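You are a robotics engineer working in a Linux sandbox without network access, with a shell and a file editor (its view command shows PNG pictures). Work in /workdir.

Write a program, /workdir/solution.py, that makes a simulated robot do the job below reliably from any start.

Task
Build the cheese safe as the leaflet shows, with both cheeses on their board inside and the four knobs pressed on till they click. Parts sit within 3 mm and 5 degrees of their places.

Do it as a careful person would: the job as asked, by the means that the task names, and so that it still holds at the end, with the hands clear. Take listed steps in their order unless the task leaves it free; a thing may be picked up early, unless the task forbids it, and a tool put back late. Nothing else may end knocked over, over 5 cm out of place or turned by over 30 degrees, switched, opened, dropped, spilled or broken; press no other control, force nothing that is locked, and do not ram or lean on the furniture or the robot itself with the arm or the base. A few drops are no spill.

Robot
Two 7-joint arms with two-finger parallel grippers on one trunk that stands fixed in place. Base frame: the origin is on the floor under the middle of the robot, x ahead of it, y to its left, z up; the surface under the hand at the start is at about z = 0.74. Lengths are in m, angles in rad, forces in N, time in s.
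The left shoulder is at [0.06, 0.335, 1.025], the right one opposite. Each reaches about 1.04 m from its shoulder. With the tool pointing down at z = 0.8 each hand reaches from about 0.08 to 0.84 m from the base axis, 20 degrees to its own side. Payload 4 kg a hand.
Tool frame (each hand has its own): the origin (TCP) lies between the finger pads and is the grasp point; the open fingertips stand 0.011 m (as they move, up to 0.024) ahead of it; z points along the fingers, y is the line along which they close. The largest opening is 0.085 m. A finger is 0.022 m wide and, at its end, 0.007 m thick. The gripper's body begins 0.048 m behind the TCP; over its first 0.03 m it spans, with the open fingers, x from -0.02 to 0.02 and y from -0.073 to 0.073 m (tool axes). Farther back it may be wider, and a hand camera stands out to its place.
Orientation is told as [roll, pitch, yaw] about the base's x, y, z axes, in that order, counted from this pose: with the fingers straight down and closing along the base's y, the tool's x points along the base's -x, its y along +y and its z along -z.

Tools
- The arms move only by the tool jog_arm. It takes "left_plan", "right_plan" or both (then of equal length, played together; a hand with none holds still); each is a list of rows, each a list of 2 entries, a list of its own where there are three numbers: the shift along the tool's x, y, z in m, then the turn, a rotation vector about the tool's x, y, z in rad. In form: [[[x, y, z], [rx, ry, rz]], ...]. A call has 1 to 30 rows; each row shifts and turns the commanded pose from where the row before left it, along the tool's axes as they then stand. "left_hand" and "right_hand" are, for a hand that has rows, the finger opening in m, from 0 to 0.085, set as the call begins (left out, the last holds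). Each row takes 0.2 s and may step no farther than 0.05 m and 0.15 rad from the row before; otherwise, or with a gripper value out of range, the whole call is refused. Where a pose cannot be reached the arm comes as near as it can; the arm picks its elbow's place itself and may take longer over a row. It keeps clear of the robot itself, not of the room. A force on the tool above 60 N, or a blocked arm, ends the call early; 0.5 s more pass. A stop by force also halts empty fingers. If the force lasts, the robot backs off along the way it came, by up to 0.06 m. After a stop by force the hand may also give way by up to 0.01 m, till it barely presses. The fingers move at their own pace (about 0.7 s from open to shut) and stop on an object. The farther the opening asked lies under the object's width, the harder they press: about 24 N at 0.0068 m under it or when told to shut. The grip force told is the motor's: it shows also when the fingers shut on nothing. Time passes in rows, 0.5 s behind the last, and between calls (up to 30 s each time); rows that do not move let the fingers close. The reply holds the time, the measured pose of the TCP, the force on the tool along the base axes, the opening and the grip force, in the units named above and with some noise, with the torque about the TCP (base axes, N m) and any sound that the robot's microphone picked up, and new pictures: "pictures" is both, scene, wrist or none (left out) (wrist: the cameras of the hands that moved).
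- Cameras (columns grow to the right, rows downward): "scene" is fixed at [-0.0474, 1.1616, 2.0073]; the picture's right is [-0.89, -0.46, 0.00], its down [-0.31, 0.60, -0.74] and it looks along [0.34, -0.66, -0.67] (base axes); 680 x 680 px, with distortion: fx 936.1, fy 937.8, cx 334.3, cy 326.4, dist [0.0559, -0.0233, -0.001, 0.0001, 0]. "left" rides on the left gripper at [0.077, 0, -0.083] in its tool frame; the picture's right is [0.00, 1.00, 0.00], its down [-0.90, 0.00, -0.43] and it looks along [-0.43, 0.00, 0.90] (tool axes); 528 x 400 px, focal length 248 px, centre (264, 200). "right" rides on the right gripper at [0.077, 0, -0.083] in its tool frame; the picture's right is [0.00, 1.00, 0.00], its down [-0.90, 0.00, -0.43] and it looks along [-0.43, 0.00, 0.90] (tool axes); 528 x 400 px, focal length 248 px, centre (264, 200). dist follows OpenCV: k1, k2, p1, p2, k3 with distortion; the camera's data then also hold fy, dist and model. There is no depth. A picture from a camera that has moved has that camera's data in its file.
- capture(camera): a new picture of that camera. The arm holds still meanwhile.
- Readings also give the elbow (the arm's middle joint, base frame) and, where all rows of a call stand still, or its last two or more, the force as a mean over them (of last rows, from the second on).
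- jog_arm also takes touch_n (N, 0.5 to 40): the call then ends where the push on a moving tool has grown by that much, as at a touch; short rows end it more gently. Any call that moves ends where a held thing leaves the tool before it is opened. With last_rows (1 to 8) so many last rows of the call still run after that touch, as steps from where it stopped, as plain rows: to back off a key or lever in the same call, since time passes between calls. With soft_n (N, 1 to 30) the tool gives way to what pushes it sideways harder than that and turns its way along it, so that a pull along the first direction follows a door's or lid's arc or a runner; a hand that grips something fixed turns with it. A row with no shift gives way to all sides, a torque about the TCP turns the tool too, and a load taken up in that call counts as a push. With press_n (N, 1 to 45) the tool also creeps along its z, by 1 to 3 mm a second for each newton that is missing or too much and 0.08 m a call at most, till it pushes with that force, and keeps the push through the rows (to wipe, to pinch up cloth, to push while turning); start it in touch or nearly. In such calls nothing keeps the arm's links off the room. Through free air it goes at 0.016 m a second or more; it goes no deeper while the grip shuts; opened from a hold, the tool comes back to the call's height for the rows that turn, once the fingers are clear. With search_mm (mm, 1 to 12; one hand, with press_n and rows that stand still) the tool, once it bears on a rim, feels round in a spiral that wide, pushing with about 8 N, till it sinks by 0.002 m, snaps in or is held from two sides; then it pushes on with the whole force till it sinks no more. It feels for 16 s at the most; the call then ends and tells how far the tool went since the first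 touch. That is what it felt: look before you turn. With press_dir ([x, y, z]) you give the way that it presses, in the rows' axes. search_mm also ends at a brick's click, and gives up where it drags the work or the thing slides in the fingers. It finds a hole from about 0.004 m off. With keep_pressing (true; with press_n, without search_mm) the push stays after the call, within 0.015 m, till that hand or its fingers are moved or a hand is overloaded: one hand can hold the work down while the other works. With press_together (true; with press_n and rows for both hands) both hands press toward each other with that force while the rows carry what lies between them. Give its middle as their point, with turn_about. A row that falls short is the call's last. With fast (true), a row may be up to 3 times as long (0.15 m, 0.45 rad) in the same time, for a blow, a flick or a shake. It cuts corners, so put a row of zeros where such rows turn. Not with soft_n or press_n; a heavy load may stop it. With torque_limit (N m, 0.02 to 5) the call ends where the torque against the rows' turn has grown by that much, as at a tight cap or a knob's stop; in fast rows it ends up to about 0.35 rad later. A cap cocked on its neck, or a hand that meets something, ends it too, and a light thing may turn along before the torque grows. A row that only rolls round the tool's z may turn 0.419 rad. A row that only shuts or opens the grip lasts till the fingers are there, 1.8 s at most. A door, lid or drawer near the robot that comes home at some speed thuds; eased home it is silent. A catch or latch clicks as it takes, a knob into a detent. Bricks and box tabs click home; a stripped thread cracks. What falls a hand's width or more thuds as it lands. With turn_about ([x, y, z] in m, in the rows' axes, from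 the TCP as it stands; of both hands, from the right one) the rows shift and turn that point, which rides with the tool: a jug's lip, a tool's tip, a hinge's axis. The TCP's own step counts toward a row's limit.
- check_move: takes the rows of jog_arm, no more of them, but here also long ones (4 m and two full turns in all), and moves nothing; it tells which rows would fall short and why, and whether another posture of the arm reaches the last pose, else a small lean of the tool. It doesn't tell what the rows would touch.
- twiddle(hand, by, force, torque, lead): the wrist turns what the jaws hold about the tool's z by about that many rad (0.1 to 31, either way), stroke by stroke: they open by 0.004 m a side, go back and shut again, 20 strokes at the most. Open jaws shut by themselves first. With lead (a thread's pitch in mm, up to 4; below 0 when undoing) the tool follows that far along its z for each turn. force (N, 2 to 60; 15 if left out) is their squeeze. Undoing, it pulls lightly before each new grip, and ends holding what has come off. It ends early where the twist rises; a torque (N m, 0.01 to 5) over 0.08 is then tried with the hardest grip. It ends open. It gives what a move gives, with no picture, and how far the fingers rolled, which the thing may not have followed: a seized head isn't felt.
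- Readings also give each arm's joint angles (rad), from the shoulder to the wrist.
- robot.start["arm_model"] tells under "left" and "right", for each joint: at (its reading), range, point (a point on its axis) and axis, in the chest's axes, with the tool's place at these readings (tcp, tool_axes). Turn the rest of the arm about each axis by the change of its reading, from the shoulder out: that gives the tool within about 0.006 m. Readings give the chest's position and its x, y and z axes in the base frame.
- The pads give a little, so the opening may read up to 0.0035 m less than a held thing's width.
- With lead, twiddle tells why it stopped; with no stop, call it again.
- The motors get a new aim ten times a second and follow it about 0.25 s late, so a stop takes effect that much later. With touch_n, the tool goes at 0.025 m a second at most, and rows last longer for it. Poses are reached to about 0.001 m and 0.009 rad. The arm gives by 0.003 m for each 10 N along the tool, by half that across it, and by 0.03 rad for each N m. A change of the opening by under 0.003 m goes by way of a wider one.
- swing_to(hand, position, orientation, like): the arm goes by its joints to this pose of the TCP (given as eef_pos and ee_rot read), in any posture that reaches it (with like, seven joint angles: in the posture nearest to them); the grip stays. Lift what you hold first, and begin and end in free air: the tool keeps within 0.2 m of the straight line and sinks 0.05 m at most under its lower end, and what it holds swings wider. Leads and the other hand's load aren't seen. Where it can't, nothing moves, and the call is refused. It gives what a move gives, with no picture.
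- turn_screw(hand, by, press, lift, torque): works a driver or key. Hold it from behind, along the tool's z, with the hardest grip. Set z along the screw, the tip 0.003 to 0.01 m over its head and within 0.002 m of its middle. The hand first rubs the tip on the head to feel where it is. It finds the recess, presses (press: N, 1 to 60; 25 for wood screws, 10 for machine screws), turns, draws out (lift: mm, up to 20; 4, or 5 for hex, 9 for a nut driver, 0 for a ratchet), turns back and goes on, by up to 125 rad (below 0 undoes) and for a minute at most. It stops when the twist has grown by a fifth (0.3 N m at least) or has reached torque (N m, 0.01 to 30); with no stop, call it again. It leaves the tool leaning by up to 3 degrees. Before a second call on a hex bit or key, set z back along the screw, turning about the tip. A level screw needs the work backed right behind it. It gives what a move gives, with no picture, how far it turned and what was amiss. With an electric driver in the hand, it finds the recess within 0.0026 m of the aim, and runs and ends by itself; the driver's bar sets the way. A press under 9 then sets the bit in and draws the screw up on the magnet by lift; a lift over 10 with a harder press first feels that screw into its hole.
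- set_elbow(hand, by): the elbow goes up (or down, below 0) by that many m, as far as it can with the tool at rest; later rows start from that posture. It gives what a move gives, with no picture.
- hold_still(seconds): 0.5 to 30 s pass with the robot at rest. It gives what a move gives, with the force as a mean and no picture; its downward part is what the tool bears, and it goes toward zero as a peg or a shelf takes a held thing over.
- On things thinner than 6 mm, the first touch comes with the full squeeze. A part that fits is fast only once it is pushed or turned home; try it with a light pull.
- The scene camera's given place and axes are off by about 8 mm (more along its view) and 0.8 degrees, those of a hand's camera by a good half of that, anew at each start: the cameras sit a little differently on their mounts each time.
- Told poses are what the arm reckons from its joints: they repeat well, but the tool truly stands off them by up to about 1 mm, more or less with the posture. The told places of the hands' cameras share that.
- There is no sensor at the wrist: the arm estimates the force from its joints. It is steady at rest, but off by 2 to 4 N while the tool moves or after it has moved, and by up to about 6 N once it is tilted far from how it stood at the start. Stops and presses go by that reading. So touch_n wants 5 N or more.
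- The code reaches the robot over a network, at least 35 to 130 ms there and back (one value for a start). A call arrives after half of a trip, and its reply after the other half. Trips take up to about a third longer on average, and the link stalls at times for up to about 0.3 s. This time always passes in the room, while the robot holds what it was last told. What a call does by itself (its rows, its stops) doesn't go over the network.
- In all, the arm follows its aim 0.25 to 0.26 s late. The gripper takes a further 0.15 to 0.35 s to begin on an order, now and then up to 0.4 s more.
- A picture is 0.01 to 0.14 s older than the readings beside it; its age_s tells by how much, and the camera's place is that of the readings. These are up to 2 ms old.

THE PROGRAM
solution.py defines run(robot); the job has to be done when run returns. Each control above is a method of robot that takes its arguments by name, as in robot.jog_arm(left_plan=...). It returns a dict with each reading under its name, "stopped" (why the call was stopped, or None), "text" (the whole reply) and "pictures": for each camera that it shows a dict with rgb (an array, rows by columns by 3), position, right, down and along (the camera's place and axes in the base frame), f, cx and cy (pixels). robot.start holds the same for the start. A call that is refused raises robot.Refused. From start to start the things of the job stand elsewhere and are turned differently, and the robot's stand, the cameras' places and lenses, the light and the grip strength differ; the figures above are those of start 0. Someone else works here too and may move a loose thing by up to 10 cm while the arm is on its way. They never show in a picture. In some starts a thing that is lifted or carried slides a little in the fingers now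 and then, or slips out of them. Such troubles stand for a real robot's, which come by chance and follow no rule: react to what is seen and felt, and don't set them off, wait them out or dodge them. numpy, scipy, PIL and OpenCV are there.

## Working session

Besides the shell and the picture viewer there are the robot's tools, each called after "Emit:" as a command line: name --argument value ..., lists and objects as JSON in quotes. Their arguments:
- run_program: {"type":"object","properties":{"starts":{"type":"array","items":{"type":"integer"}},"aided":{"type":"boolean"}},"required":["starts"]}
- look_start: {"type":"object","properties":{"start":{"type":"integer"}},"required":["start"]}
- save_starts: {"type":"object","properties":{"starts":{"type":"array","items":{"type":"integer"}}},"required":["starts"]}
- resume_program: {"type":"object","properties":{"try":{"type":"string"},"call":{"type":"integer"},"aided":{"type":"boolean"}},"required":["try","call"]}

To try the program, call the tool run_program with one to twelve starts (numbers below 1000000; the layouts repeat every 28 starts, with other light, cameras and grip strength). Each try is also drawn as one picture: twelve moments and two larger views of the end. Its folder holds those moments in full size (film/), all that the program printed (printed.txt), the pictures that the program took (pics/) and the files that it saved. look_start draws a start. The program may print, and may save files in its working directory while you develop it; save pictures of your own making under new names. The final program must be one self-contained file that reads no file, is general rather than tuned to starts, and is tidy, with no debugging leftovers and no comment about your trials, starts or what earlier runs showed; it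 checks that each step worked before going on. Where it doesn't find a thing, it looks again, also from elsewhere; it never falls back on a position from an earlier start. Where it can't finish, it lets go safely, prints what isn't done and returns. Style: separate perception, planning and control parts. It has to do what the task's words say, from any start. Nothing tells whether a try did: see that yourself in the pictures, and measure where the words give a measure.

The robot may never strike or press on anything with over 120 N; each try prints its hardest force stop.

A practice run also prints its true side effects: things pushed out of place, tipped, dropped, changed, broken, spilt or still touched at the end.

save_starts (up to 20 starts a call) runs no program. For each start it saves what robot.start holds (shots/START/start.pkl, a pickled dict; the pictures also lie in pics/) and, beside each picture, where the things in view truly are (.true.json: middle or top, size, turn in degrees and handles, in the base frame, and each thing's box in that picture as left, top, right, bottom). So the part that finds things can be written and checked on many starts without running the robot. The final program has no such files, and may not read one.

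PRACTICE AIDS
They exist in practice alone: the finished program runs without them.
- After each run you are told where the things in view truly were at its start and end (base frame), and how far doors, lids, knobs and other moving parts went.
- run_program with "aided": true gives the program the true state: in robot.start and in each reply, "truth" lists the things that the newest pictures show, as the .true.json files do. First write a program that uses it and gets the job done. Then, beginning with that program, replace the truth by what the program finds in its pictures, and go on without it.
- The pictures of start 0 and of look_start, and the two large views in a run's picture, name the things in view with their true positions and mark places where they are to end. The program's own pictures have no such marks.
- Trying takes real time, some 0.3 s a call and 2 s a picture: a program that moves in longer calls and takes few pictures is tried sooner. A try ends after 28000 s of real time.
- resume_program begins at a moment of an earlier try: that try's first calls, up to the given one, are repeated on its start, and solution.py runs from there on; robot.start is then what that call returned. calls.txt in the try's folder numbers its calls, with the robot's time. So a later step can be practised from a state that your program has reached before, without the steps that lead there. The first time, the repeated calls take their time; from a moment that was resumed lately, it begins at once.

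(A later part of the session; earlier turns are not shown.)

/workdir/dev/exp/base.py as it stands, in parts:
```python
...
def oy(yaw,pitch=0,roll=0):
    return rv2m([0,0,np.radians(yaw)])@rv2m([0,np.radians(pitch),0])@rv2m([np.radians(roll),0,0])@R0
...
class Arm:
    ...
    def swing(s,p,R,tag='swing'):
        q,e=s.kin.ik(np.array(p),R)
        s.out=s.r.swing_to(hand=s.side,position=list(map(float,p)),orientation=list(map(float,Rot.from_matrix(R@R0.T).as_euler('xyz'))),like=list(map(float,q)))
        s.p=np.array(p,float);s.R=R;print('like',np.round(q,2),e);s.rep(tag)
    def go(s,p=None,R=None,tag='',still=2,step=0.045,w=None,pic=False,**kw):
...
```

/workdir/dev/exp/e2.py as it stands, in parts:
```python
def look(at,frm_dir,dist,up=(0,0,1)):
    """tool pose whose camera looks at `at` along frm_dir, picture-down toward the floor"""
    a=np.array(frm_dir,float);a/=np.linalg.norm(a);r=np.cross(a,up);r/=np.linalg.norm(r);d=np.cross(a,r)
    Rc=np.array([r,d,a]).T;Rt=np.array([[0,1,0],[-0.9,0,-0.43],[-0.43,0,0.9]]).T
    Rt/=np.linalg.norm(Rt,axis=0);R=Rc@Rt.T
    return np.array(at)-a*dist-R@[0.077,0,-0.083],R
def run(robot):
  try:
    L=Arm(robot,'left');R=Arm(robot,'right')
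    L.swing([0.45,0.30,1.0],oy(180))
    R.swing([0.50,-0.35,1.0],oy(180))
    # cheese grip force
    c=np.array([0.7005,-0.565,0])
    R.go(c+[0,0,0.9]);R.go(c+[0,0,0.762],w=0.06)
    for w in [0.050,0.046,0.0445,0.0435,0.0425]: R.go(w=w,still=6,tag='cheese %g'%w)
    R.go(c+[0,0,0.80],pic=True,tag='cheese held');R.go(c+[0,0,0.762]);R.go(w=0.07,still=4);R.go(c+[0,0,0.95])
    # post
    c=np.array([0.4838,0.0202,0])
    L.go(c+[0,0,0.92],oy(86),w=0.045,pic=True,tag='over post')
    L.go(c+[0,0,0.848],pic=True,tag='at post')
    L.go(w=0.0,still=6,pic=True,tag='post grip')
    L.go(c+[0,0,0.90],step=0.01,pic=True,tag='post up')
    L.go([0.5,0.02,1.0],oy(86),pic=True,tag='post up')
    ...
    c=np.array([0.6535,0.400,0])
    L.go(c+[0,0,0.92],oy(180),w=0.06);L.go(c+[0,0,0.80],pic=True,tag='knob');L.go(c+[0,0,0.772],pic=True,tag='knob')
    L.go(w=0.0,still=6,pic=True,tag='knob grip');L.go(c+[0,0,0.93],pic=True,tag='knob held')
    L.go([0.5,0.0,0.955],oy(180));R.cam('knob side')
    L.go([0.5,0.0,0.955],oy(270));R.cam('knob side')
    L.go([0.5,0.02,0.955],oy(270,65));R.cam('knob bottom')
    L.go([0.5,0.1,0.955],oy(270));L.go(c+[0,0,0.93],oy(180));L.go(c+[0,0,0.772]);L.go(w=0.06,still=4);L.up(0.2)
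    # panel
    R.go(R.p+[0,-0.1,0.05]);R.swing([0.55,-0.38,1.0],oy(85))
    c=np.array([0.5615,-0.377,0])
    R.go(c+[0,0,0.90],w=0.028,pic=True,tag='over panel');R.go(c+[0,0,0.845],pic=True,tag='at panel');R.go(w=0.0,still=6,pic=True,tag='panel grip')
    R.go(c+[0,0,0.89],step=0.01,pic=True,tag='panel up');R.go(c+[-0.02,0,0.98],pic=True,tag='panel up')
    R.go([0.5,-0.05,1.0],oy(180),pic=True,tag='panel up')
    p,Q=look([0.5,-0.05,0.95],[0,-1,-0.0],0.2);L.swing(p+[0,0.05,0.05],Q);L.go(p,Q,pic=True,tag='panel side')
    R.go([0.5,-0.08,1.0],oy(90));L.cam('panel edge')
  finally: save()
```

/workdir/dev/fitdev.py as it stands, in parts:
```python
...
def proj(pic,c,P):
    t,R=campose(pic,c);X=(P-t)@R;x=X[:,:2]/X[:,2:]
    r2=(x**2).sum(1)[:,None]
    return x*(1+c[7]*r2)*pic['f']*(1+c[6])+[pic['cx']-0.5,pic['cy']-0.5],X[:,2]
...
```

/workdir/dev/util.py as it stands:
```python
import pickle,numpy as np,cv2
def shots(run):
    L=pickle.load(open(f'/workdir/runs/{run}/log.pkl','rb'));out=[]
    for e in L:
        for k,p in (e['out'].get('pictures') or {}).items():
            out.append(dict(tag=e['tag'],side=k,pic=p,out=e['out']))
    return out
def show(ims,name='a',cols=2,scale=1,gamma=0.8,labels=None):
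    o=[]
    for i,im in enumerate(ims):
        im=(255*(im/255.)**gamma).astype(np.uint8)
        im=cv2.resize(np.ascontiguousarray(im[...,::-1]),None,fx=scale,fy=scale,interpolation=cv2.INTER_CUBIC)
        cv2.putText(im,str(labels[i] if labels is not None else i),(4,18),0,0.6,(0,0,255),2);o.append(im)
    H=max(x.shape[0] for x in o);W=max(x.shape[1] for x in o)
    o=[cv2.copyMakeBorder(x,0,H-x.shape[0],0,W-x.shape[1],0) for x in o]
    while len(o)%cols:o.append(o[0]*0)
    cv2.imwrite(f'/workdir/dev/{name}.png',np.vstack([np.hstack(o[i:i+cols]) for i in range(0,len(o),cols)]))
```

View /workdir/dev/a.png

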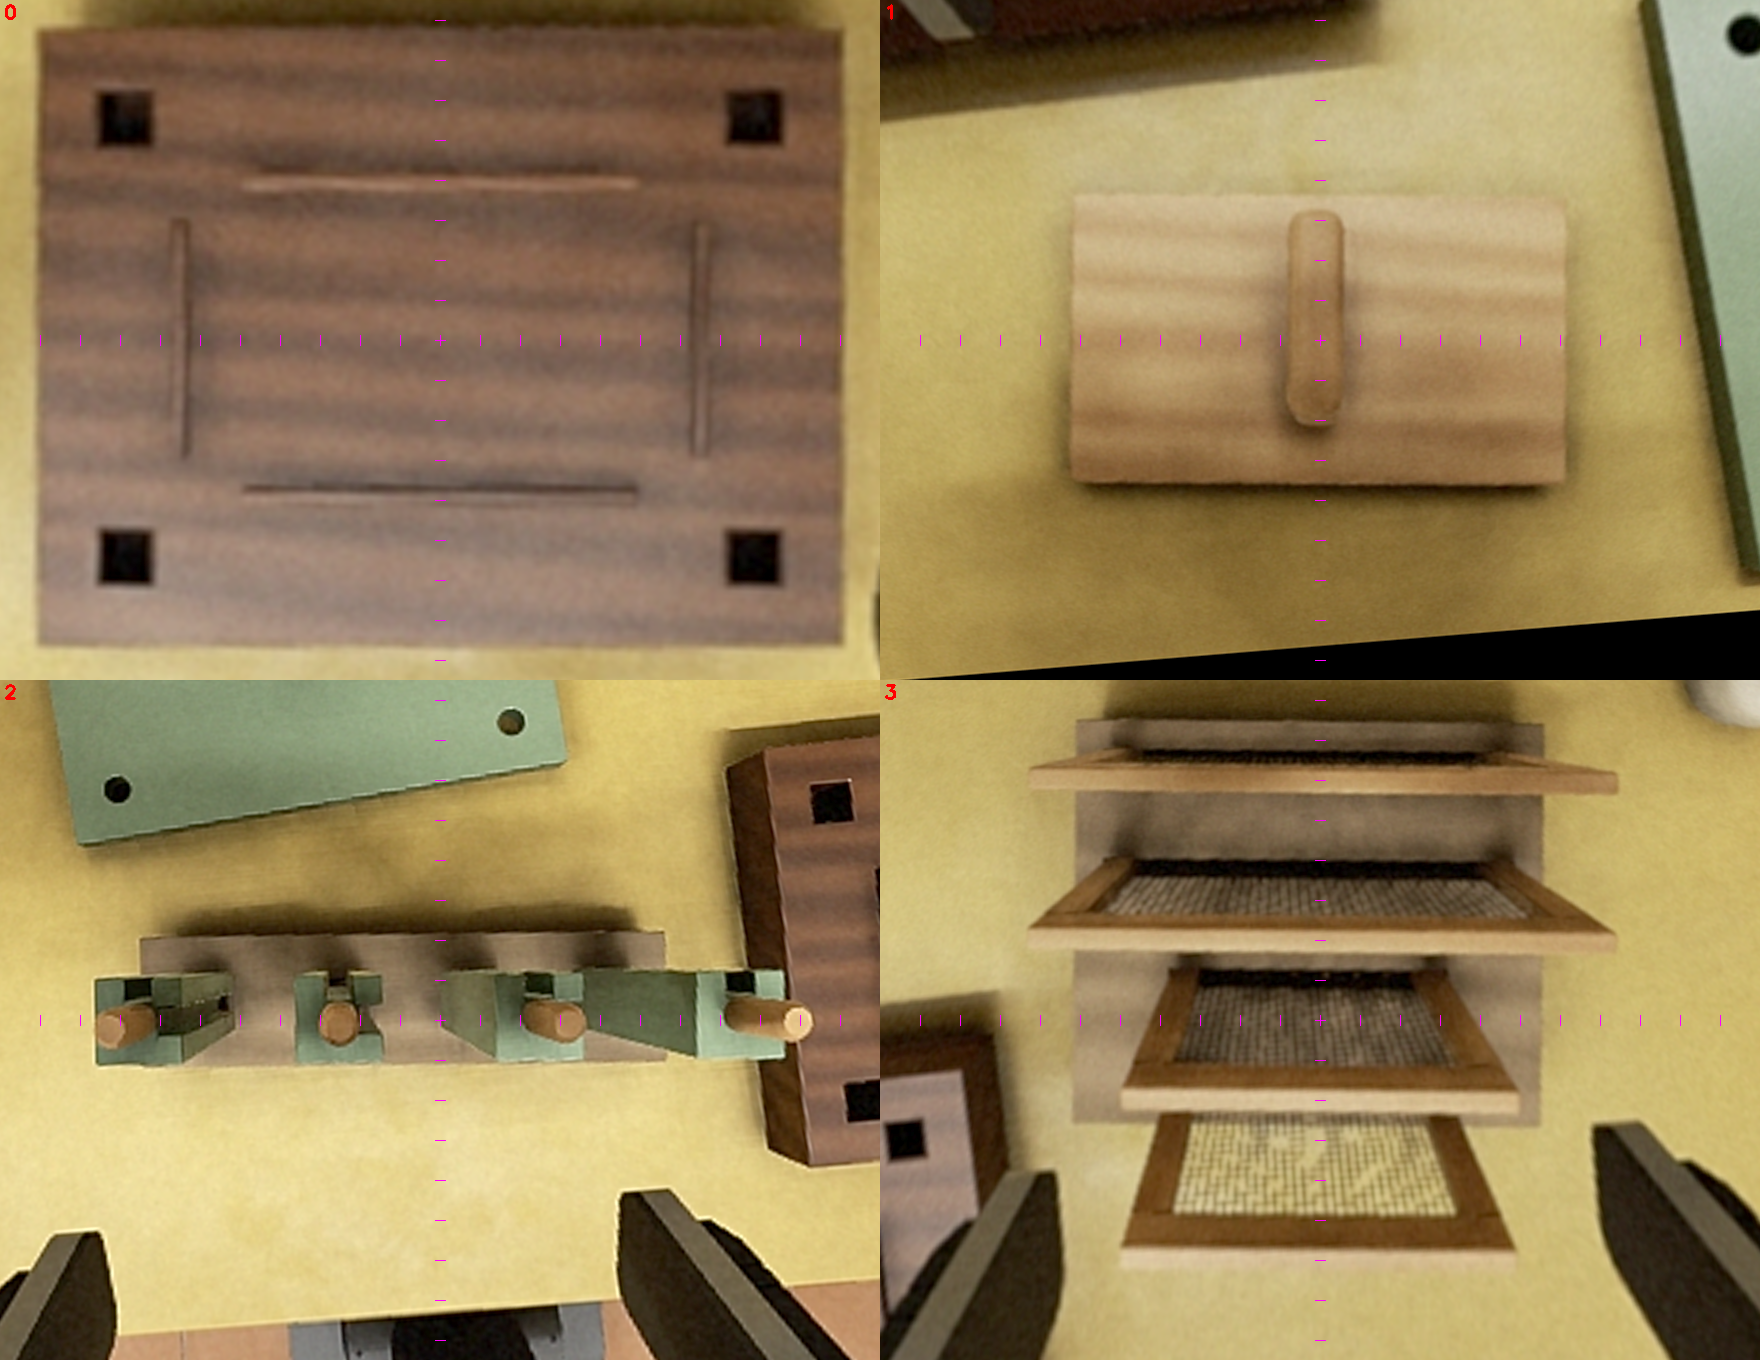

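Emit:
run_program --starts '[0]' --aided true

```text
start 0: the program crashed; ended at 48 s after 19 calls; force stops 0; side effects: cs post3 is still touched; picture: runs/006_start0/film.png
truly, at the start (base frame, m): cheese safe base middle [0.496, -0.152, 0.757], turned -88.0 degrees; corner post middle [0.493, 0.169, 0.811], turned -94.0 degrees; corner post middle [0.489, 0.119, 0.811], turned -94.0 degrees; corner post middle [0.486, 0.069, 0.811], turned -94.0 degrees; corner post middle [0.483, 0.019, 0.811], turned -94.0 degrees; short gauze panel middle [0.561, -0.377, 0.792], turned -95.0 degrees; short gauze panel middle [0.601, -0.381, 0.792], turned -95.0 degrees; long gauze panel middle [0.641, -0.384, 0.792], turned -95.0 degrees; long gauze panel middle [0.681, -0.388, 0.792], turned -95.0 degrees; cheese board middle [0.66, -0.07, 0.758], turned 85.0 degrees; small goat cheese middle [0.845, -0.498, 0.755], turned 128.0 degrees; small goat cheese middle [0.7, -0.565, 0.755], turned 81.0 degrees; cheese safe roof middle [0.643, 0.126, 0.761], turned -85.0 degrees; wooden knob middle [0.852, 0.199, 0.753], turned -37.0 degrees; wooden knob middle [0.755, 0.292, 0.753], turned 162.0 degrees; wooden knob middle [0.653, 0.399, 0.753], turned -153.0 degrees
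truly, at the end (base frame, m): cheese safe base middle [0.496, -0.152, 0.757], turned -88.0 degrees; corner post middle [0.493, 0.169, 0.811], turned -94.0 degrees; corner post middle [0.489, 0.119, 0.811], turned -94.0 degrees; corner post middle [0.486, 0.069, 0.811], turned -94.0 degrees; corner post middle [0.5, 0.019, 0.964], turned -94.0 degrees; short gauze panel middle [0.561, -0.377, 0.792], turned -95.0 degrees; short gauze panel middle [0.601, -0.381, 0.792], turned -95.0 degrees; long gauze panel middle [0.641, -0.384, 0.792], turned -95.0 degrees; long gauze panel middle [0.681, -0.388, 0.792], turned -95.0 degrees; cheese board middle [0.66, -0.07, 0.758], turned 85.0 degrees; small goat cheese middle [0.845, -0.498, 0.755], turned 128.0 degrees; small goat cheese middle [0.7, -0.565, 0.755], turned 81.0 degrees; cheese safe roof middle [0.643, 0.126, 0.761], turned -85.0 degrees; wooden knob middle [0.852, 0.199, 0.753], turned -37.0 degrees; wooden knob middle [0.755, 0.292, 0.753], turned 162.0 degrees; wooden knob middle [0.653, 0.399, 0.753], turned -153.0 degrees
 0.36] F [-1.2, 1.0, -0.4] w 0.0441 2.0  []
cheese held r t31.5 [ 0.7005 -0.565   0.8   ] err [0.3 0.2 0.2] [ 2.  2. -0.] q [-0.35  1.14  0.02  0.73 -0.02  1.28  0.36] F [-0.5, 1.4, -0.6] w 0.0441 2.1  []
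 r t33.1 [ 0.7005 -0.565   0.762 ] err [-0.5  0.6  0. ] [ 0.  2. -2.] q [-0.35  1.18  0.02  0.76 -0.02  1.2   0.36] F [-0.6, 1.3, 1.3] w 0.0441 3.4  []
 r t35.0 [ 0.7005 -0.565   0.762 ] err [-0.2  0.3  0.1] [-0.  2.  0.] q [-0.35  1.18  0.02  0.76 -0.02  1.2   0.36] F [-0.5, 0.9, 0.0] w 0.0705 0.1  []
 r t37.0 [ 0.7005 -0.565   0.95  ] err [-0.8  0.  -0.3] [ 0.  2. -2.] q [-0.35  1.07  0.02  0.4  -0.02  1.68  0.36] F [-0.3, 0.2, 0.0] w 0.0705 0.0  []
over post l t40.3 [0.4838 0.0202 0.92  ] err [-0.2 -0.2 -0.5] [0. 3. 2.] q [ 0.39  0.66 -0.42  1.4   0.27  1.14  0.8 ] F [1.6, 0.8, -1.2] w 0.0452 0.1  []
at post l t41.7 [0.4838 0.0202 0.848 ] err [-0.3  0.5 -0.4] [0. 3. 2.] q [ 0.4   0.75 -0.39  1.49  0.31  0.96  0.76] F [1.2, 1.1, -0.8] w 0.0452 0.1  []
post grip l t44.0 [0.4838 0.0202 0.848 ] err [-0.2  0.1 -0.3] [0. 2. 2.] q [ 0.4   0.75 -0.39  1.49  0.31  0.96  0.76] F [1.1, 1.4, -0.6] w 0.022 23.6  []
post up l t46.2 [0.4838 0.0202 0.9   ] err [-0.1  0.   0.2] [-2.  2.  2.] q [ 0.39  0.68 -0.41  1.43  0.28  1.09  0.79] F [0.3, -0.2, -1.1] w 0.022 23.8  []
post up l t47.8 [0.5  0.02 1.  ] err [-0.1  0.  -0.3] [-2.  2.  2.] q [ 0.39  0.62 -0.43  1.19  0.25  1.38  0.85] F [1.5, -0.3, -0.7] w 0.022 23.1  []
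Traceback (most recent call last):
  File "solution.py", line 93, in run
    p,Q=look([0.5,0.02,0.935],[0,1,-0.0],0.19);R.swing(p+[0,-0.05,0.05],Q);R.go(p,Q,pic=True,tag='post side')
                                               ~~~~~~~^^^^^^^^^^^^^^^^^^^^
  File "solution.py", line 51, in swing
    s.out=s.r.swing_to(hand=s.side,position=list(map(float,p)),orientation=list(map(float,Rot.from_matrix(R@R0.T).as_euler('xyz'))),like=list(map(float,q)))
          ~~~~~~~~~~~~^^^^^^^^^^^^^^^^^^^^^^^^^^^^^^^^^^^^^^^^^^^^^^^^^^^^^^^^^^^^^^^^^^^^^^^^^^^^^^^^^^^^^^^^^^^^^^^^^^^^^^^^^^^^^^^^^^^^^^^^^^^^^^^^^^^^^^
Refused: it found no way there; nothing moved
```

```bash
cd /workdir/dev; grep cheese ../runs/006_start0/printed.txt | cut -c1-20,110-200; sed -i 's/up=(0,0,1))/up=(0,0,-1))/' exp/e2.py
python3 - <<'E'
s=open('/workdir/dev/exp/e2.py').read()
s=s.replace("R.swing(p+[0,-0.05,0.05],Q);R.go(p,Q,pic=True,tag='post side')","R.go([0.5,-0.3,1.0],oy(100));R.go(p+[0,-0.05,0.05],Q);R.go(p,Q,pic=True,tag='post side')")
s=s.replace("L.swing(p+[0,0.05,0.05],Q);L.go(p,Q,pic=True,tag='panel side')","L.go([0.5,0.3,1.0],oy(260));L.go(p+[0,0.05,0.05],Q);L.go(p,Q,pic=True,tag='panel side')")
s=s.replace("R.swing([0.55,-0.38,1.0],oy(85))","R.go([0.55,-0.38,1.0],oy(85))")
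s=s.replace("[0.050,0.046,0.0445,0.0435,0.0425]","[0.050,0.046,0.0445,0.0435,0.0425,0.042,0.0415]")
open('/workdir/dev/exp/e2.py','w').write(s)
E
cat exp/base.py exp/e2.py > ../solution.py
```

```text
cheese 0.05 r t22.4 0.02  1.21  0.36] F [-1.2, 1.2, -0.4] w 0.0505 0.0  []
cheese 0.046 r t24.502  1.21  0.36] F [-1.1, 1.2, -0.4] w 0.0461 0.1  []
cheese 0.0445 r t26..02  1.21  0.36] F [-1.1, 1.1, -0.4] w 0.0444 0.3  []
cheese 0.0435 r t28. -0.02  1.21  0.36] F [-1.2, 1.1, -0.4] w 0.0444 0.0  []
cheese 0.0425 r t30. -0.02  1.21  0.36] F [-1.2, 1.0, -0.4] w 0.0441 2.0  []
cheese held r t31.5 2  1.28  0.36] F [-0.5, 1.4, -0.6] w 0.0441 2.1  []
```

Emit:
run_program --starts '[0]'

```text
start 0: the program ran to its end; ended at 145 s after 70 calls; force stops 1, the hardest at 90 N; side effects: cs panel0 is still touched; picture: runs/007_start0/film.png
truly, at the start (base frame, m): cheese safe base middle [0.496, -0.152, 0.757], turned -88.0 degrees; corner post middle [0.493, 0.169, 0.811], turned -94.0 degrees; corner post middle [0.489, 0.119, 0.811], turned -94.0 degrees; corner post middle [0.486, 0.069, 0.811], turned -94.0 degrees; corner post middle [0.483, 0.019, 0.811], turned -94.0 degrees; short gauze panel middle [0.561, -0.377, 0.792], turned -95.0 degrees; short gauze panel middle [0.601, -0.381, 0.792], turned -95.0 degrees; long gauze panel middle [0.641, -0.384, 0.792], turned -95.0 degrees; long gauze panel middle [0.681, -0.388, 0.792], turned -95.0 degrees; cheese board middle [0.66, -0.07, 0.758], turned 85.0 degrees; small goat cheese middle [0.845, -0.498, 0.755], turned 128.0 degrees; small goat cheese middle [0.7, -0.565, 0.755], turned 81.0 degrees; cheese safe roof middle [0.643, 0.126, 0.761], turned -85.0 degrees; wooden knob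 middle [0.852, 0.199, 0.753], turned -37.0 degrees; wooden knob middle [0.755, 0.292, 0.753], turned 162.0 degrees; wooden knob middle [0.653, 0.399, 0.753], turned -153.0 degrees
truly, at the end (base frame, m): cheese safe base middle [0.496, -0.152, 0.757], turned -88.0 degrees; corner post middle [0.493, 0.169, 0.811], turned -94.0 degrees; corner post middle [0.49, 0.119, 0.811], turned -94.0 degrees; corner post middle [0.486, 0.069, 0.811], turned -94.0 degrees; corner post middle [0.483, 0.0, 0.827], turned -94.0 degrees; short gauze panel middle [0.499, -0.08, 0.947], turned -90.0 degrees; short gauze panel middle [0.601, -0.381, 0.792], turned -95.0 degrees; long gauze panel middle [0.641, -0.384, 0.792], turned -95.0 degrees; long gauze panel middle [0.68, -0.388, 0.792], turned -95.0 degrees; cheese board middle [0.66, -0.07, 0.758], turned 85.0 degrees; small goat cheese middle [0.845, -0.498, 0.755], turned 128.0 degrees; cheese safe roof middle [0.643, 0.126, 0.761], turned -85.0 degrees; wooden knob middle [0.852, 0.199, 0.753], turned -37.0 degrees; wooden knob middle [0.755, 0.292, 0.753], turned 162.0 degrees; wooden knob middle [0.657, 0.337, 0.753], turned -152.0 degrees; wooden knob middle [0.595, 0.306, 0.753], turned 124.0 degrees
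 [0.6535 0.4    0.772 ] err [  4.7 -54.3  -3.9] [-356.   -9.   11.] q [-0.27  1.02 -0.13  1.2  -0.28  1.    0.35] F [-1.5, 1.7, 3.2] w 0.0223 23.2 stopped in row 3 (left hand): the force on the tool passed its limit at 90 N (the readings are from after the stop); the commanded pose is now the measured one []
 l t115.9 [0.6535 0.4    0.772 ] err [  5.2 -54.5  -3.3] [-354.  -11.    9.] q [-0.27  1.02 -0.13  1.2  -0.28  1.    0.35] F [2.4, 0.0, 1.6] w 0.06 0.1  []
 l t117.8 [0.6535 0.4    0.972 ] err [  2.8  14.6 -18.8] [-356.  -11.   11.] q [-0.36  0.85 -0.12  0.92 -0.26  1.47  0.31] F [1.0, -0.1, -0.2] w 0.06 0.0  []
 r t119.3 [ 0.5    -0.1619  1.0187] err [-1.6 -0.3 -0.3] [-1. -1. -2.] q [-0.2   0.58  0.07  1.78 -1.11  1.45 -0.74] F [1.8, -0.9, 2.6] w 0.0699 0.1  []
 r t122.1 [ 0.55 -0.38  1.  ] err [-1.4 -0.2  0.2] [2. 3. 1.] q [ 0.15  0.48  0.42  1.4  -0.2   1.3  -1.38] F [0.7, 0.5, 0.5] w 0.0699 0.2  []
over panel r t123.6 [ 0.5615 -0.377   0.9   ] err [-1.  -0.5 -0.6] [3. 7. 1.] q [ 0.14  0.61  0.38  1.53 -0.25  1.05 -1.35] F [-1.0, -0.8, 0.2] w 0.0281 0.0  []
at panel r t125.0 [ 0.5615 -0.377   0.845 ] err [-2.  -0.1  0. ] [-2.  0.  3.] q [ 0.13  0.68  0.36  1.61 -0.29  0.9  -1.32] F [-1.1, -0.6, 0.4] w 0.0281 0.0  []
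panel grip r t127.5 [ 0.5615 -0.377   0.845 ] err [-1.5 -0.1  0.2] [-2. -2.  1.] q [ 0.13  0.68  0.36  1.61 -0.29  0.9  -1.32] F [0.1, -0.7, 0.3] w 0.0061 22.3  []
panel up r t129.5 [ 0.5615 -0.377   0.89  ] err [-1.6 -0.4  0.1] [-2.  0.  1.] q [ 0.14  0.62  0.39  1.56 -0.26  1.02 -1.34] F [-0.5, 1.2, 0.6] w 0.0061 22.7  []
panel up r t131.0 [ 0.5415 -0.377   0.98  ] err [-1.5 -0.9  0.2] [-2.  0.  3.] q [ 0.17  0.48  0.42  1.48 -0.2   1.22 -1.38] F [0.5, 0.0, -0.4] w 0.0061 22.7  []
panel up r t134.4 [ 0.5  -0.05  1.  ] err [-1.  -0.6 -0.2] [ 2. -2. -2.] q [ 0.54  0.54 -0.04  1.28  0.02  1.32 -0.58] F [-0.4, -0.9, -0.4] w 0.0061 22.2  []
 l t137.3 [0.5 0.3 1. ] err [ 2.4 29.7 13.5] [-359.  -15.    7.] q [-0.14  0.38  0.15  1.56 -0.42  1.32 -0.99] F [2.6, 0.0, 0.2] w 0.06 0.1  []
 l t140.1 [0.5    0.0919 1.0337] err [ 3.9 54.2 84.1] [-360.  -14.    7.] q [-0.36  0.61 -0.12  1.76 -1.28  1.63 -0.74] F [0.6, 3.2, 0.7] w 0.06 0.0  []
panel side l t141.4 [0.5    0.0419 0.9837] err [  4.3  40.  105.1] [-359.  -14.    6.] q [-0.24  0.65 -0.16  1.83 -1.37  1.5  -0.66] F [1.5, 2.7, 0.3] w 0.06 0.1  []
 r t144.7 [ 0.5  -0.08  1.  ] err [-1.1 -0.5  0. ] [-0.  2.  2.] q [ 0.71  0.51  0.32  1.35 -0.16  1.31 -1.95] F [-0.9, 1.3, 0.5] w 0.0061 22.4  []
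```

```bash
cd /workdir/dev; cut -c1-190 ../runs/007_start0/printed.txt | sed -n '10,16p;22,50p'; python3 - <<'E'
from util import *
S=shots('007_start0')
print([(i,s['tag'],s['side'][0]) for i,s in enumerate(S)])
idx=[0,2,4,6,7,8,11,12,15,17,18,19,23,25,27,28]
idx=[i for i in idx if i<len(S)]
show([S[i]['pic']['rgb'] for i in idx],cols=4,scale=1,labels=idx)
E
```

```text
cheese 0.0435 r t28.4 [ 0.7005 -0.565   0.762 ] err [-0.1  0.2  0.1] [2. 1. 0.] q [-0.35  1.18  0.02  0.76 -0.02  1.21  0.36] F [-1.0, 1.2, -0.8] w 0.0444 0.0  []
cheese 0.0425 r t30.3 [ 0.7005 -0.565   0.762 ] err [-0.1  0.3  0.2] [-0.  2.  1.] q [-0.35  1.18  0.02  0.76 -0.02  1.21  0.36] F [-1.0, 1.2, -0.8] w 0.0441 2.1  []
cheese 0.042 r t32.7 [ 0.7005 -0.565   0.762 ] err [-0.1  0.3  0.2] [-0.  2.  1.] q [-0.35  1.18  0.02  0.76 -0.02  1.21  0.36] F [-1.0, 1.2, -0.8] w 0.0441 4.0  []
cheese 0.0415 r t34.6 [ 0.7005 -0.565   0.762 ] err [-0.1  0.3  0.2] [-0.  2.  1.] q [-0.35  1.18  0.02  0.76 -0.02  1.21  0.36] F [-1.0, 1.2, -0.8] w 0.0441 4.3  []
cheese held r t35.7 [ 0.7005 -0.565   0.8   ] err [0.  0.  0.7] [-0.  2.  1.] q [-0.35  1.14  0.02  0.73 -0.02  1.28  0.36] F [0.0, 1.4, 0.3] w 0.0441 4.2  []
 r t37.4 [ 0.7005 -0.565   0.762 ] err [-0.3  0.2  0. ] [-0. -3. -0.] q [-0.35  1.18  0.02  0.77 -0.02  1.19  0.36] F [-0.2, 1.1, 0.2] w 0.0435 5.3  []
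 r t39.5 [ 0.7005 -0.565   0.762 ] err [-0.2  0.2  0. ] [-0. -3. -0.] q [-0.35  1.18  0.02  0.77 -0.02  1.19  0.36] F [-0.2, 0.6, -0.4] w 0.0699 0.0  []
post up l t52.2 [0.5  0.02 1.  ] err [ 0.3 -0.6 -0.4] [-2.  4. -2.] q [ 0.38  0.62 -0.43  1.19  0.25  1.38  0.86] F [1.1, 0.7, -1.6] w 0.022 24.0  []
 r t55.2 [ 0.5 -0.3  1. ] err [-0.9 -0.3  0.1] [ 2.  0. -3.] q [ 0.31  0.36  0.34  1.58 -0.13  1.22 -1.34] F [0.0, -0.5, -1.0] w 0.0699 0.0  []
 r t58.0 [ 0.5    -0.1119  1.0187] err [-0.4  0.9 -0.2] [ 1. -0. -2.] q [-0.1   0.57  0.05  1.81 -1.18  1.36 -0.77] F [1.4, 0.2, 3.2] w 0.0699 0.1  []
post side r t59.3 [ 0.5    -0.0619  0.9687] err [-0.9 -0.2 -0.3] [1. 0. 0.] q [-0.03  0.66  0.    1.87 -1.28  1.23 -0.66] F [2.1, -1.0, 2.6] w 0.0699 0.1  []
 l t62.6 [0.5  0.02 1.  ] err [-0.1  0.3 -0.5] [0. 2. 0.] q [ 0.58  0.58 -0.06  1.2   0.03  1.36 -0.56] F [1.2, 1.3, 0.4] w 0.022 23.6  []
 l t66.0 [0.5  0.02 1.  ] err [-0.4 -0.1 -0.4] [0. 0. 2.] q [ 0.78  0.59  0.3   1.22 -0.17  1.36 -1.99] F [1.8, 0.1, 0.2] w 0.022 24.0  []
 l t67.2 [0.5  0.   1.03] err [ 0.4 -0.5 -0.3] [-2.  0. -0.] q [ 0.79  0.6   0.3   1.08 -0.17  1.48 -2.03] F [2.9, 0.6, -0.6] w 0.022 23.7  []
 l t68.6 [0.5  0.   0.97] err [-0.2 -0.  -0.4] [ 0.  0. -0.] q [ 0.8   0.63  0.29  1.23 -0.18  1.31 -2.01] F [1.7, 0.4, -0.5] w 0.022 23.7  []
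 l t70.0 [0.5  0.07 0.97] err [-0.5  0.1 -0.3] [-2.  0.  2.] q [ 0.72  0.54  0.3   1.39 -0.17  1.23 -1.9 ] F [2.5, -0.5, -0.4] w 0.022 24.1  []
 l t72.2 [0.5  0.07 0.97] err [ 0.1 -0.7 -0.4] [-101.    5.    1.] q [ 1.06  1.06  0.52  0.84  0.32  1.88 -2.14] F [2.2, 0.7, -1.0] w 0.022 23.1  []
 l t75.9 [0.5  0.07 1.  ] err [ 0.9  2.6 -0.2] [-101.    5.    5.] q [ 0.42  0.49 -0.07  1.38 -0.06  1.24 -0.4 ] F [0.9, 0.6, -1.7] w 0.022 23.6  []
empty rack l t79.3 [0.4838 0.0502 0.97  ] err [ 0.3 -0.4  1.5] [-101.    6.    2.] q [ 0.25  0.54 -0.45  1.44  0.15  1.16  0.95] F [1.4, 0.5, -0.6] w 0.022 24.2  []
 l t80.6 [0.4838 0.0202 0.9   ] err [-0.4 -7.   5.3] [-101.    6.    2.] q [ 0.34  0.65 -0.42  1.48  0.2   1.    0.86] F [1.4, -1.2, -0.6] w 0.022 24.0  []
 l t81.8 [0.4838 0.0202 0.875 ] err [-0.2 -9.8  5.2] [-101.    6.    2.] q [ 0.35  0.68 -0.41  1.5   0.21  0.95  0.85] F [1.0, -0.1, -0.8] w 0.022 24.0  []
back l t83.5 [0.4838 0.0202 0.845 ] err [ -0.6 -11.5  18.1] [-101.    6.    2.] q [ 0.36  0.71 -0.4   1.52  0.22  0.91  0.84] F [1.1, 1.6, 1.2] w 0.022 23.9 stopped in row 1 (left hand): the
 l t85.5 [0.4832 0.0087 0.8631] err [0.1 0.  0. ] [0. 0. 0.] q [ 0.36  0.71 -0.4   1.52  0.22  0.91  0.84] F [1.3, 1.2, 0.6] w 0.0452 0.2  []
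 l t87.0 [0.4832 0.0087 0.9631] err [-0.2  0.2  0. ] [0. 0. 0.] q [ 0.34  0.6  -0.44  1.37  0.18  1.16  0.87] F [1.2, 1.2, 0.1] w 0.0452 0.0  []
 l t90.3 [0.6535 0.4    0.92  ] err [0.3 0.2 0.9] [ 0.  2. -4.] q [-0.1   0.78  0.04  1.08 -0.03  1.28  0.14] F [2.2, 1.6, 0.6] w 0.0603 0.1  []
knob l t91.9 [0.6535 0.4    0.8   ] err [ 0.4 -0.1  0.6] [ 0.  2. -4.] q [-0.1   0.92  0.04  1.23 -0.04  1.    0.15] F [1.9, 0.5, -1.4] w 0.0603 0.0  []
knob l t93.0 [0.6535 0.4    0.772 ] err [-0.1  0.4  0.9] [ 0.  2. -4.] q [-0.1   0.96  0.04  1.24 -0.04  0.94  0.15] F [1.2, 0.8, -0.7] w 0.0603 0.1  []
knob grip l t96.0 [0.6535 0.4    0.772 ] err [-0.1  0.4  0.9] [ 0.  2. -4.] q [-0.1   0.96  0.04  1.24 -0.04  0.94  0.15] F [1.1, 1.4, -0.8] w 0.022 23.3  []
knob held l t97.7 [0.6535 0.4    0.93  ] err [0.2 0.2 1. ] [ 0.  2. -4.] q [-0.1   0.78  0.04  1.06 -0.03  1.3   0.14] F [1.2, -0.2, -0.9] w 0.0223 24.2  []
 l t100.7 [0.5   0.    0.955] err [ 0.3  0.4 -0.1] [ 0.  2. -4.] q [ 0.64  0.64  0.    1.25 -0.    1.26 -0.64] F [1.9, -0.3, 1.0] w 0.022 23.5  []
 l t104.1 [0.5   0.    0.955] err [1.4 0.2 0.3] [-2.  0. -5.] q [ 0.84  0.65  0.38  1.25 -0.24  1.28 -2.03] F [2.0, 0.0, 0.2] w 0.0215 24.1  []
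 l t106.0 [0.5   0.02  0.955] err [ 1.6 -7.4  3.4] [-411.   -2.   -5.] q [ 1.01  1.09  0.54  0.62  0.1   1.95 -2.18] F [1.6, 2.1, 3.9] w 0.022 23.3  []
 l t108.8 [0.5   0.1   0.955] err [  0.7 -11.9 -29.9] [-384.    4.   -2.] q [ 0.41  0.5   0.19  1.69 -0.58  0.95 -1.46] F [1.0, -0.4, 0.1] w 0.022 23.1  []
 l t112.2 [0.6535 0.4    0.93  ] err [   0.4  -43.8 -140.9] [-384.   -4.    1.] q [-0.31  1.   -0.15  1.19 -0.29  1.06  0.37] F [1.2, -1.9, 0.0] w 0.0215 24.4  []
 l t113.3 [0.6535 0.4    0.772 ] err [  4.7 -54.3  -3.9] [-356.   -9.   11.] q [-0.27  1.02 -0.13  1.2  -0.28  1.    0.35] F [-1.5, 1.7, 3.2] w 0.0223 23.2 stopped in row 3 (left hand): the 
 l t115.9 [0.6535 0.4    0.772 ] err [  5.2 -54.5  -3.3] [-354.  -11.    9.] q [-0.27  1.02 -0.13  1.2  -0.28  1.    0.35] F [2.4, 0.0, 1.6] w 0.06 0.1  []
[(0, 'cheese held', 'r'), (1, 'over post', 'l'), (2, 'at post', 'l'), (3, 'post grip', 'l'), (4, 'post up', 'l'), (5, 'post up', 'l'), (6, 'post side', 'r'), (7, 'post side', 'r'), (8, 'post side', 'r'), (9, 'post side', 'r'), (10, 'post side', 'r'), (11, 'post bottom', 'r'), (12, 'empty rack', 'l'), (13, 'knob', 'l'), (14, 'knob', 'l'), (15, 'knob grip', 'l'), (16, 'knob held', 'l'), (17, 'knob side', 'r'), (18, 'knob side', 'r'), (19, 'knob bottom', 'r'), (20, 'over panel', 'r'), (21, 'at panel', 'r'), (22, 'panel grip', 'r'), (23, 'panel up', 'r'), (24, 'panel up', 'r'), (25, 'panel up', 'r'), (26, 'panel side', 'l'), (27, 'panel edge', 'l')]
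```

View /workdir/dev/a.png

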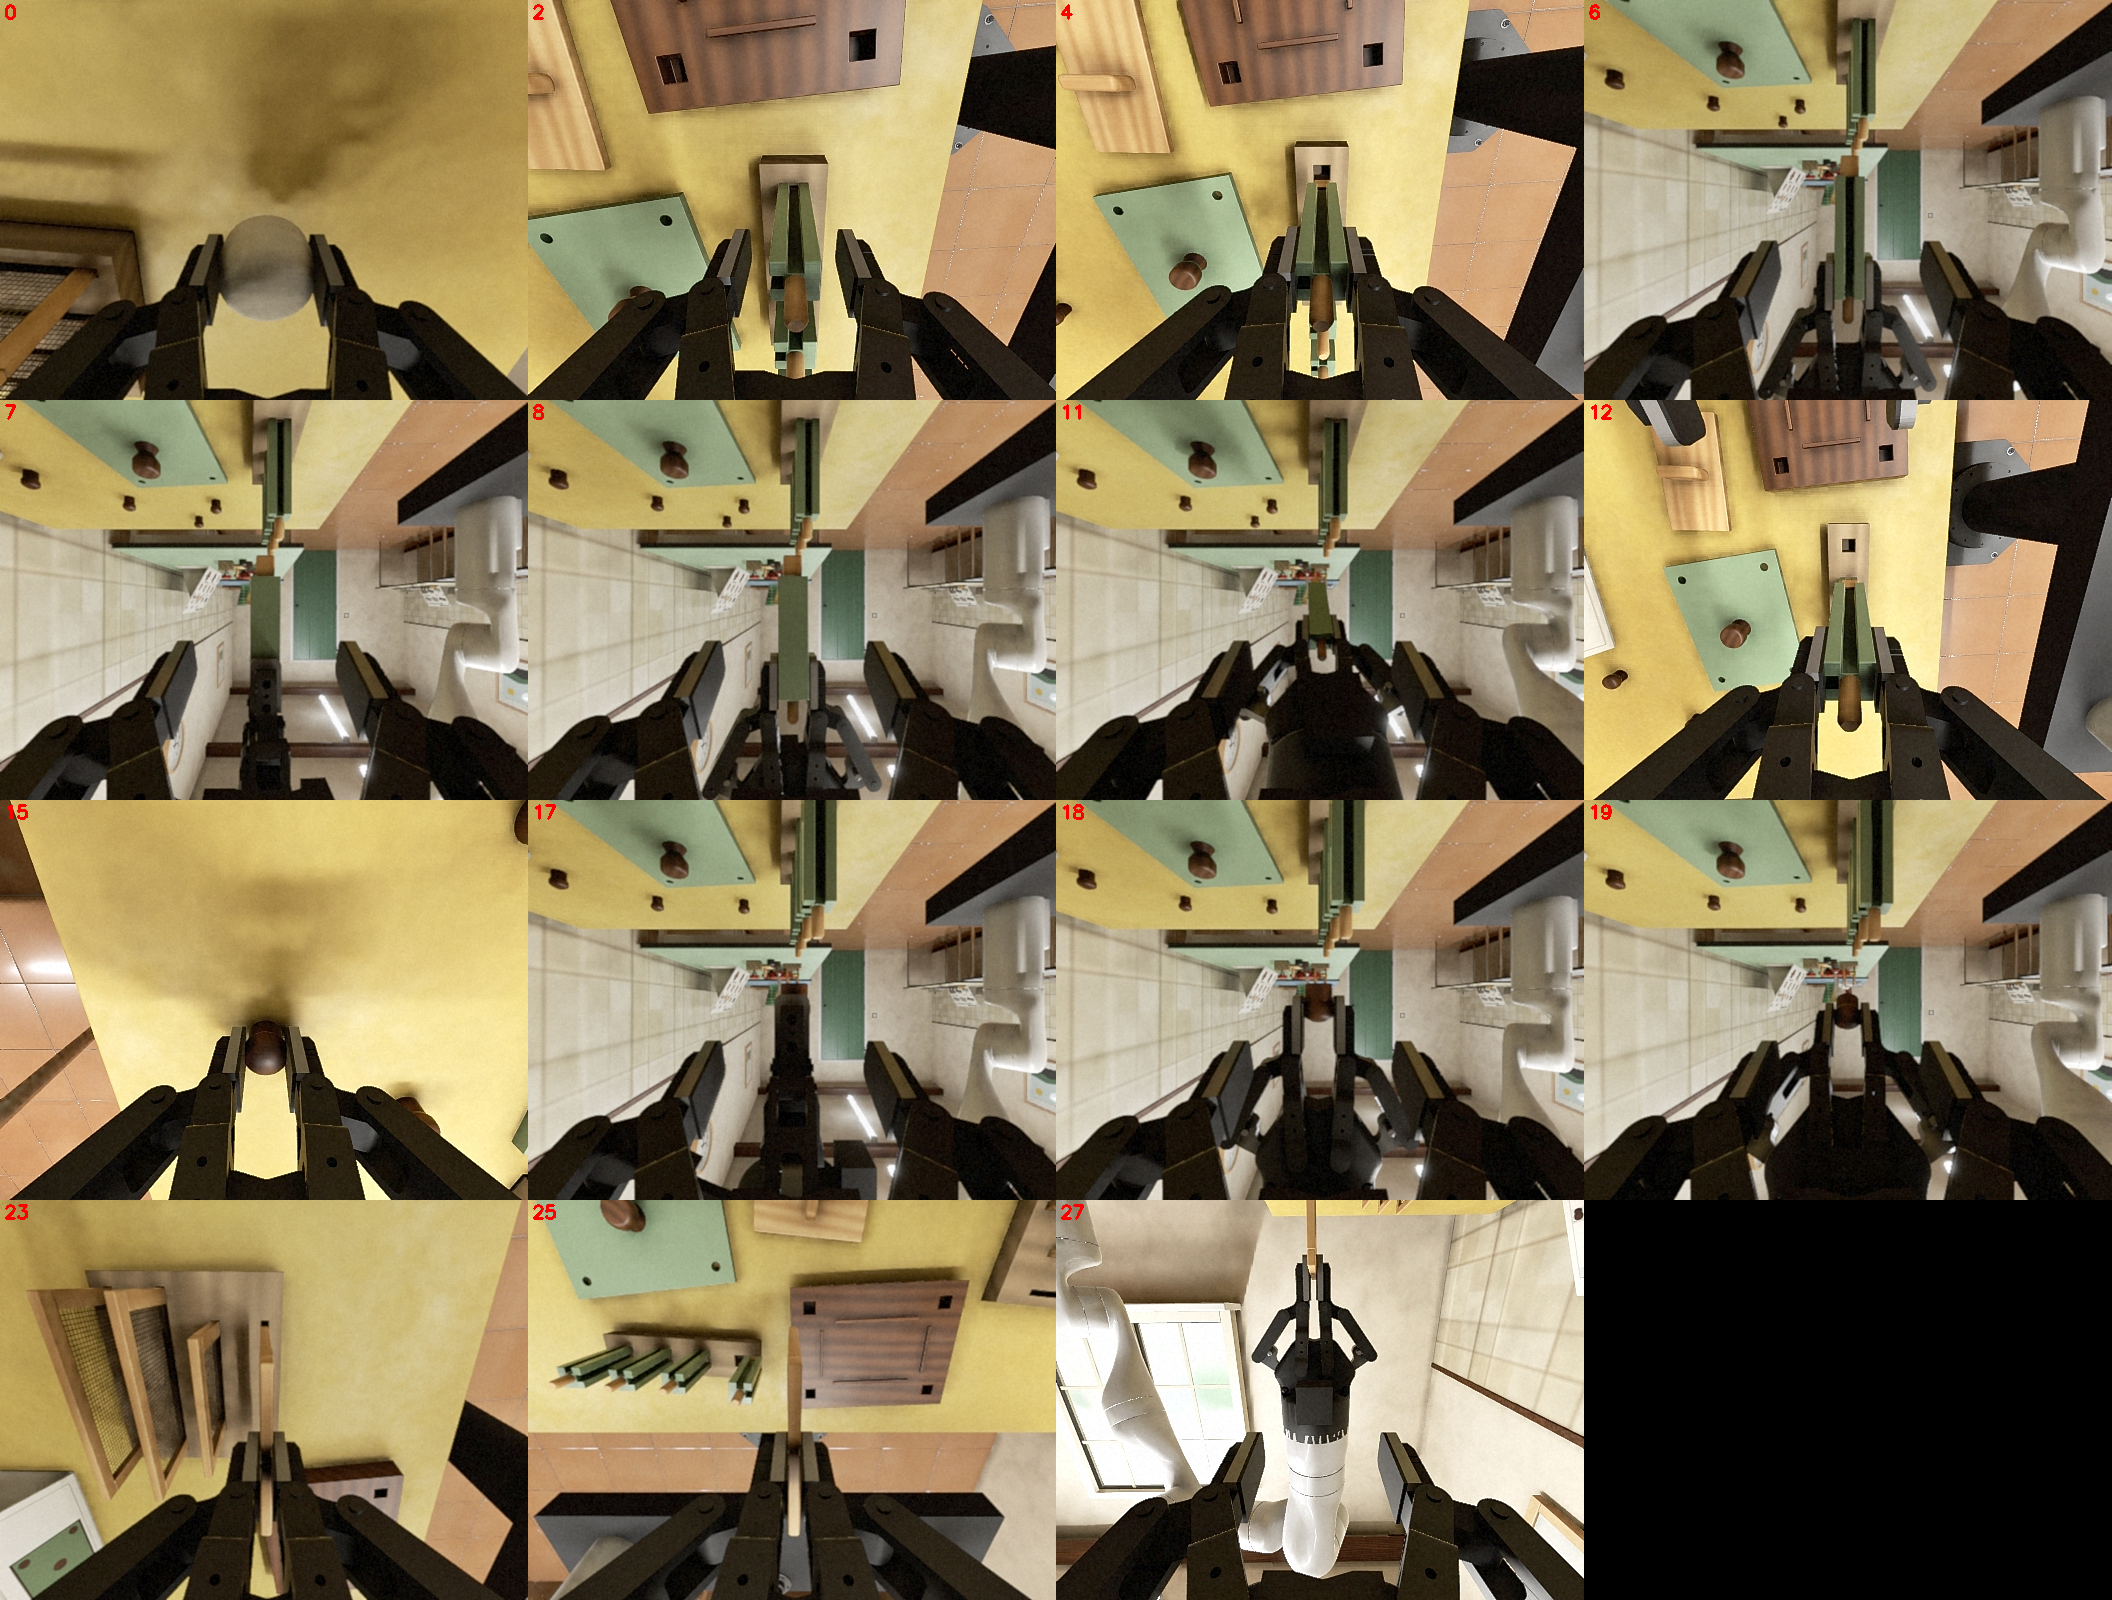

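```bash
cd /workdir/dev; cat > m3.py <<'E'
from fitdev import *
import pickle
S=shots('007_start0');K=pickle.load(open('cal0.pkl','rb'));cR=K['cR'];cL=K['cL']
def rectp(pic,c,o,ex,ey,w,h,res):
    u,v=np.meshgrid(np.arange(-w/2,w/2,res)+res/2,-(np.arange(-h/2,h/2,res)+res/2))
    P=np.array(o)+u.reshape(-1,1)*ex+v.reshape(-1,1)*ey
    uv,_=proj(pic,c,P);uv=uv.reshape(*u.shape,2).astype(np.float32)
    im=cv2.remap(pic['rgb'],uv[...,0],uv[...,1],cv2.INTER_CUBIC)
    H,W=im.shape[:2]
    for i in range(-20,21):
        y=int(H/2+i*0.005/res);cv2.line(im,(0,y),(14 if i%2==0 else 6,y),(255,0,255))
        x=int(W/2+i*0.005/res);cv2.line(im,(x,0),(x,14 if i%2==0 else 6),(255,0,255))
    return im
X=np.array([1.,0,0]);Z=np.array([0,0,1.])
if __name__=='__main__':
  ims=[]
  for i in [6,8,9,10]:
    p=np.array(S[i]['out'].get('left_eef_pos',{6:[0.5,0.02,1.0],8:[0.5,0.02,1.0],9:[0.5,0,1.03],10:[0.5,0,0.97]}[i]))
    print(p)
    ims.append(rectp(S[i]['pic'],cR,p+[0,-0.007,-0.04],X,Z,0.04,0.15,0.00016))
  a=[]
  for i in [17,18]:
    a.append(rectp(S[i]['pic'],cR,[0.501,0.0,0.955-0.015],X,Z,0.05,0.05,0.00016))
  a.append(rectp(S[14]['pic'],cL,[0.6535,0.4,0.755],np.array([0,1.,0]),Z,0.05,0.05,0.00016))
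  ims.append(np.vstack(a))
  show([np.hstack([x[:936] for x in ims])],cols=1,gamma=0.6)
E
python3 m3.py
```

```text
[0.4998 0.0201 0.9995]
[0.5  0.02 1.  ]
[0.5  0.   1.03]
[0.5  0.   0.97]
```

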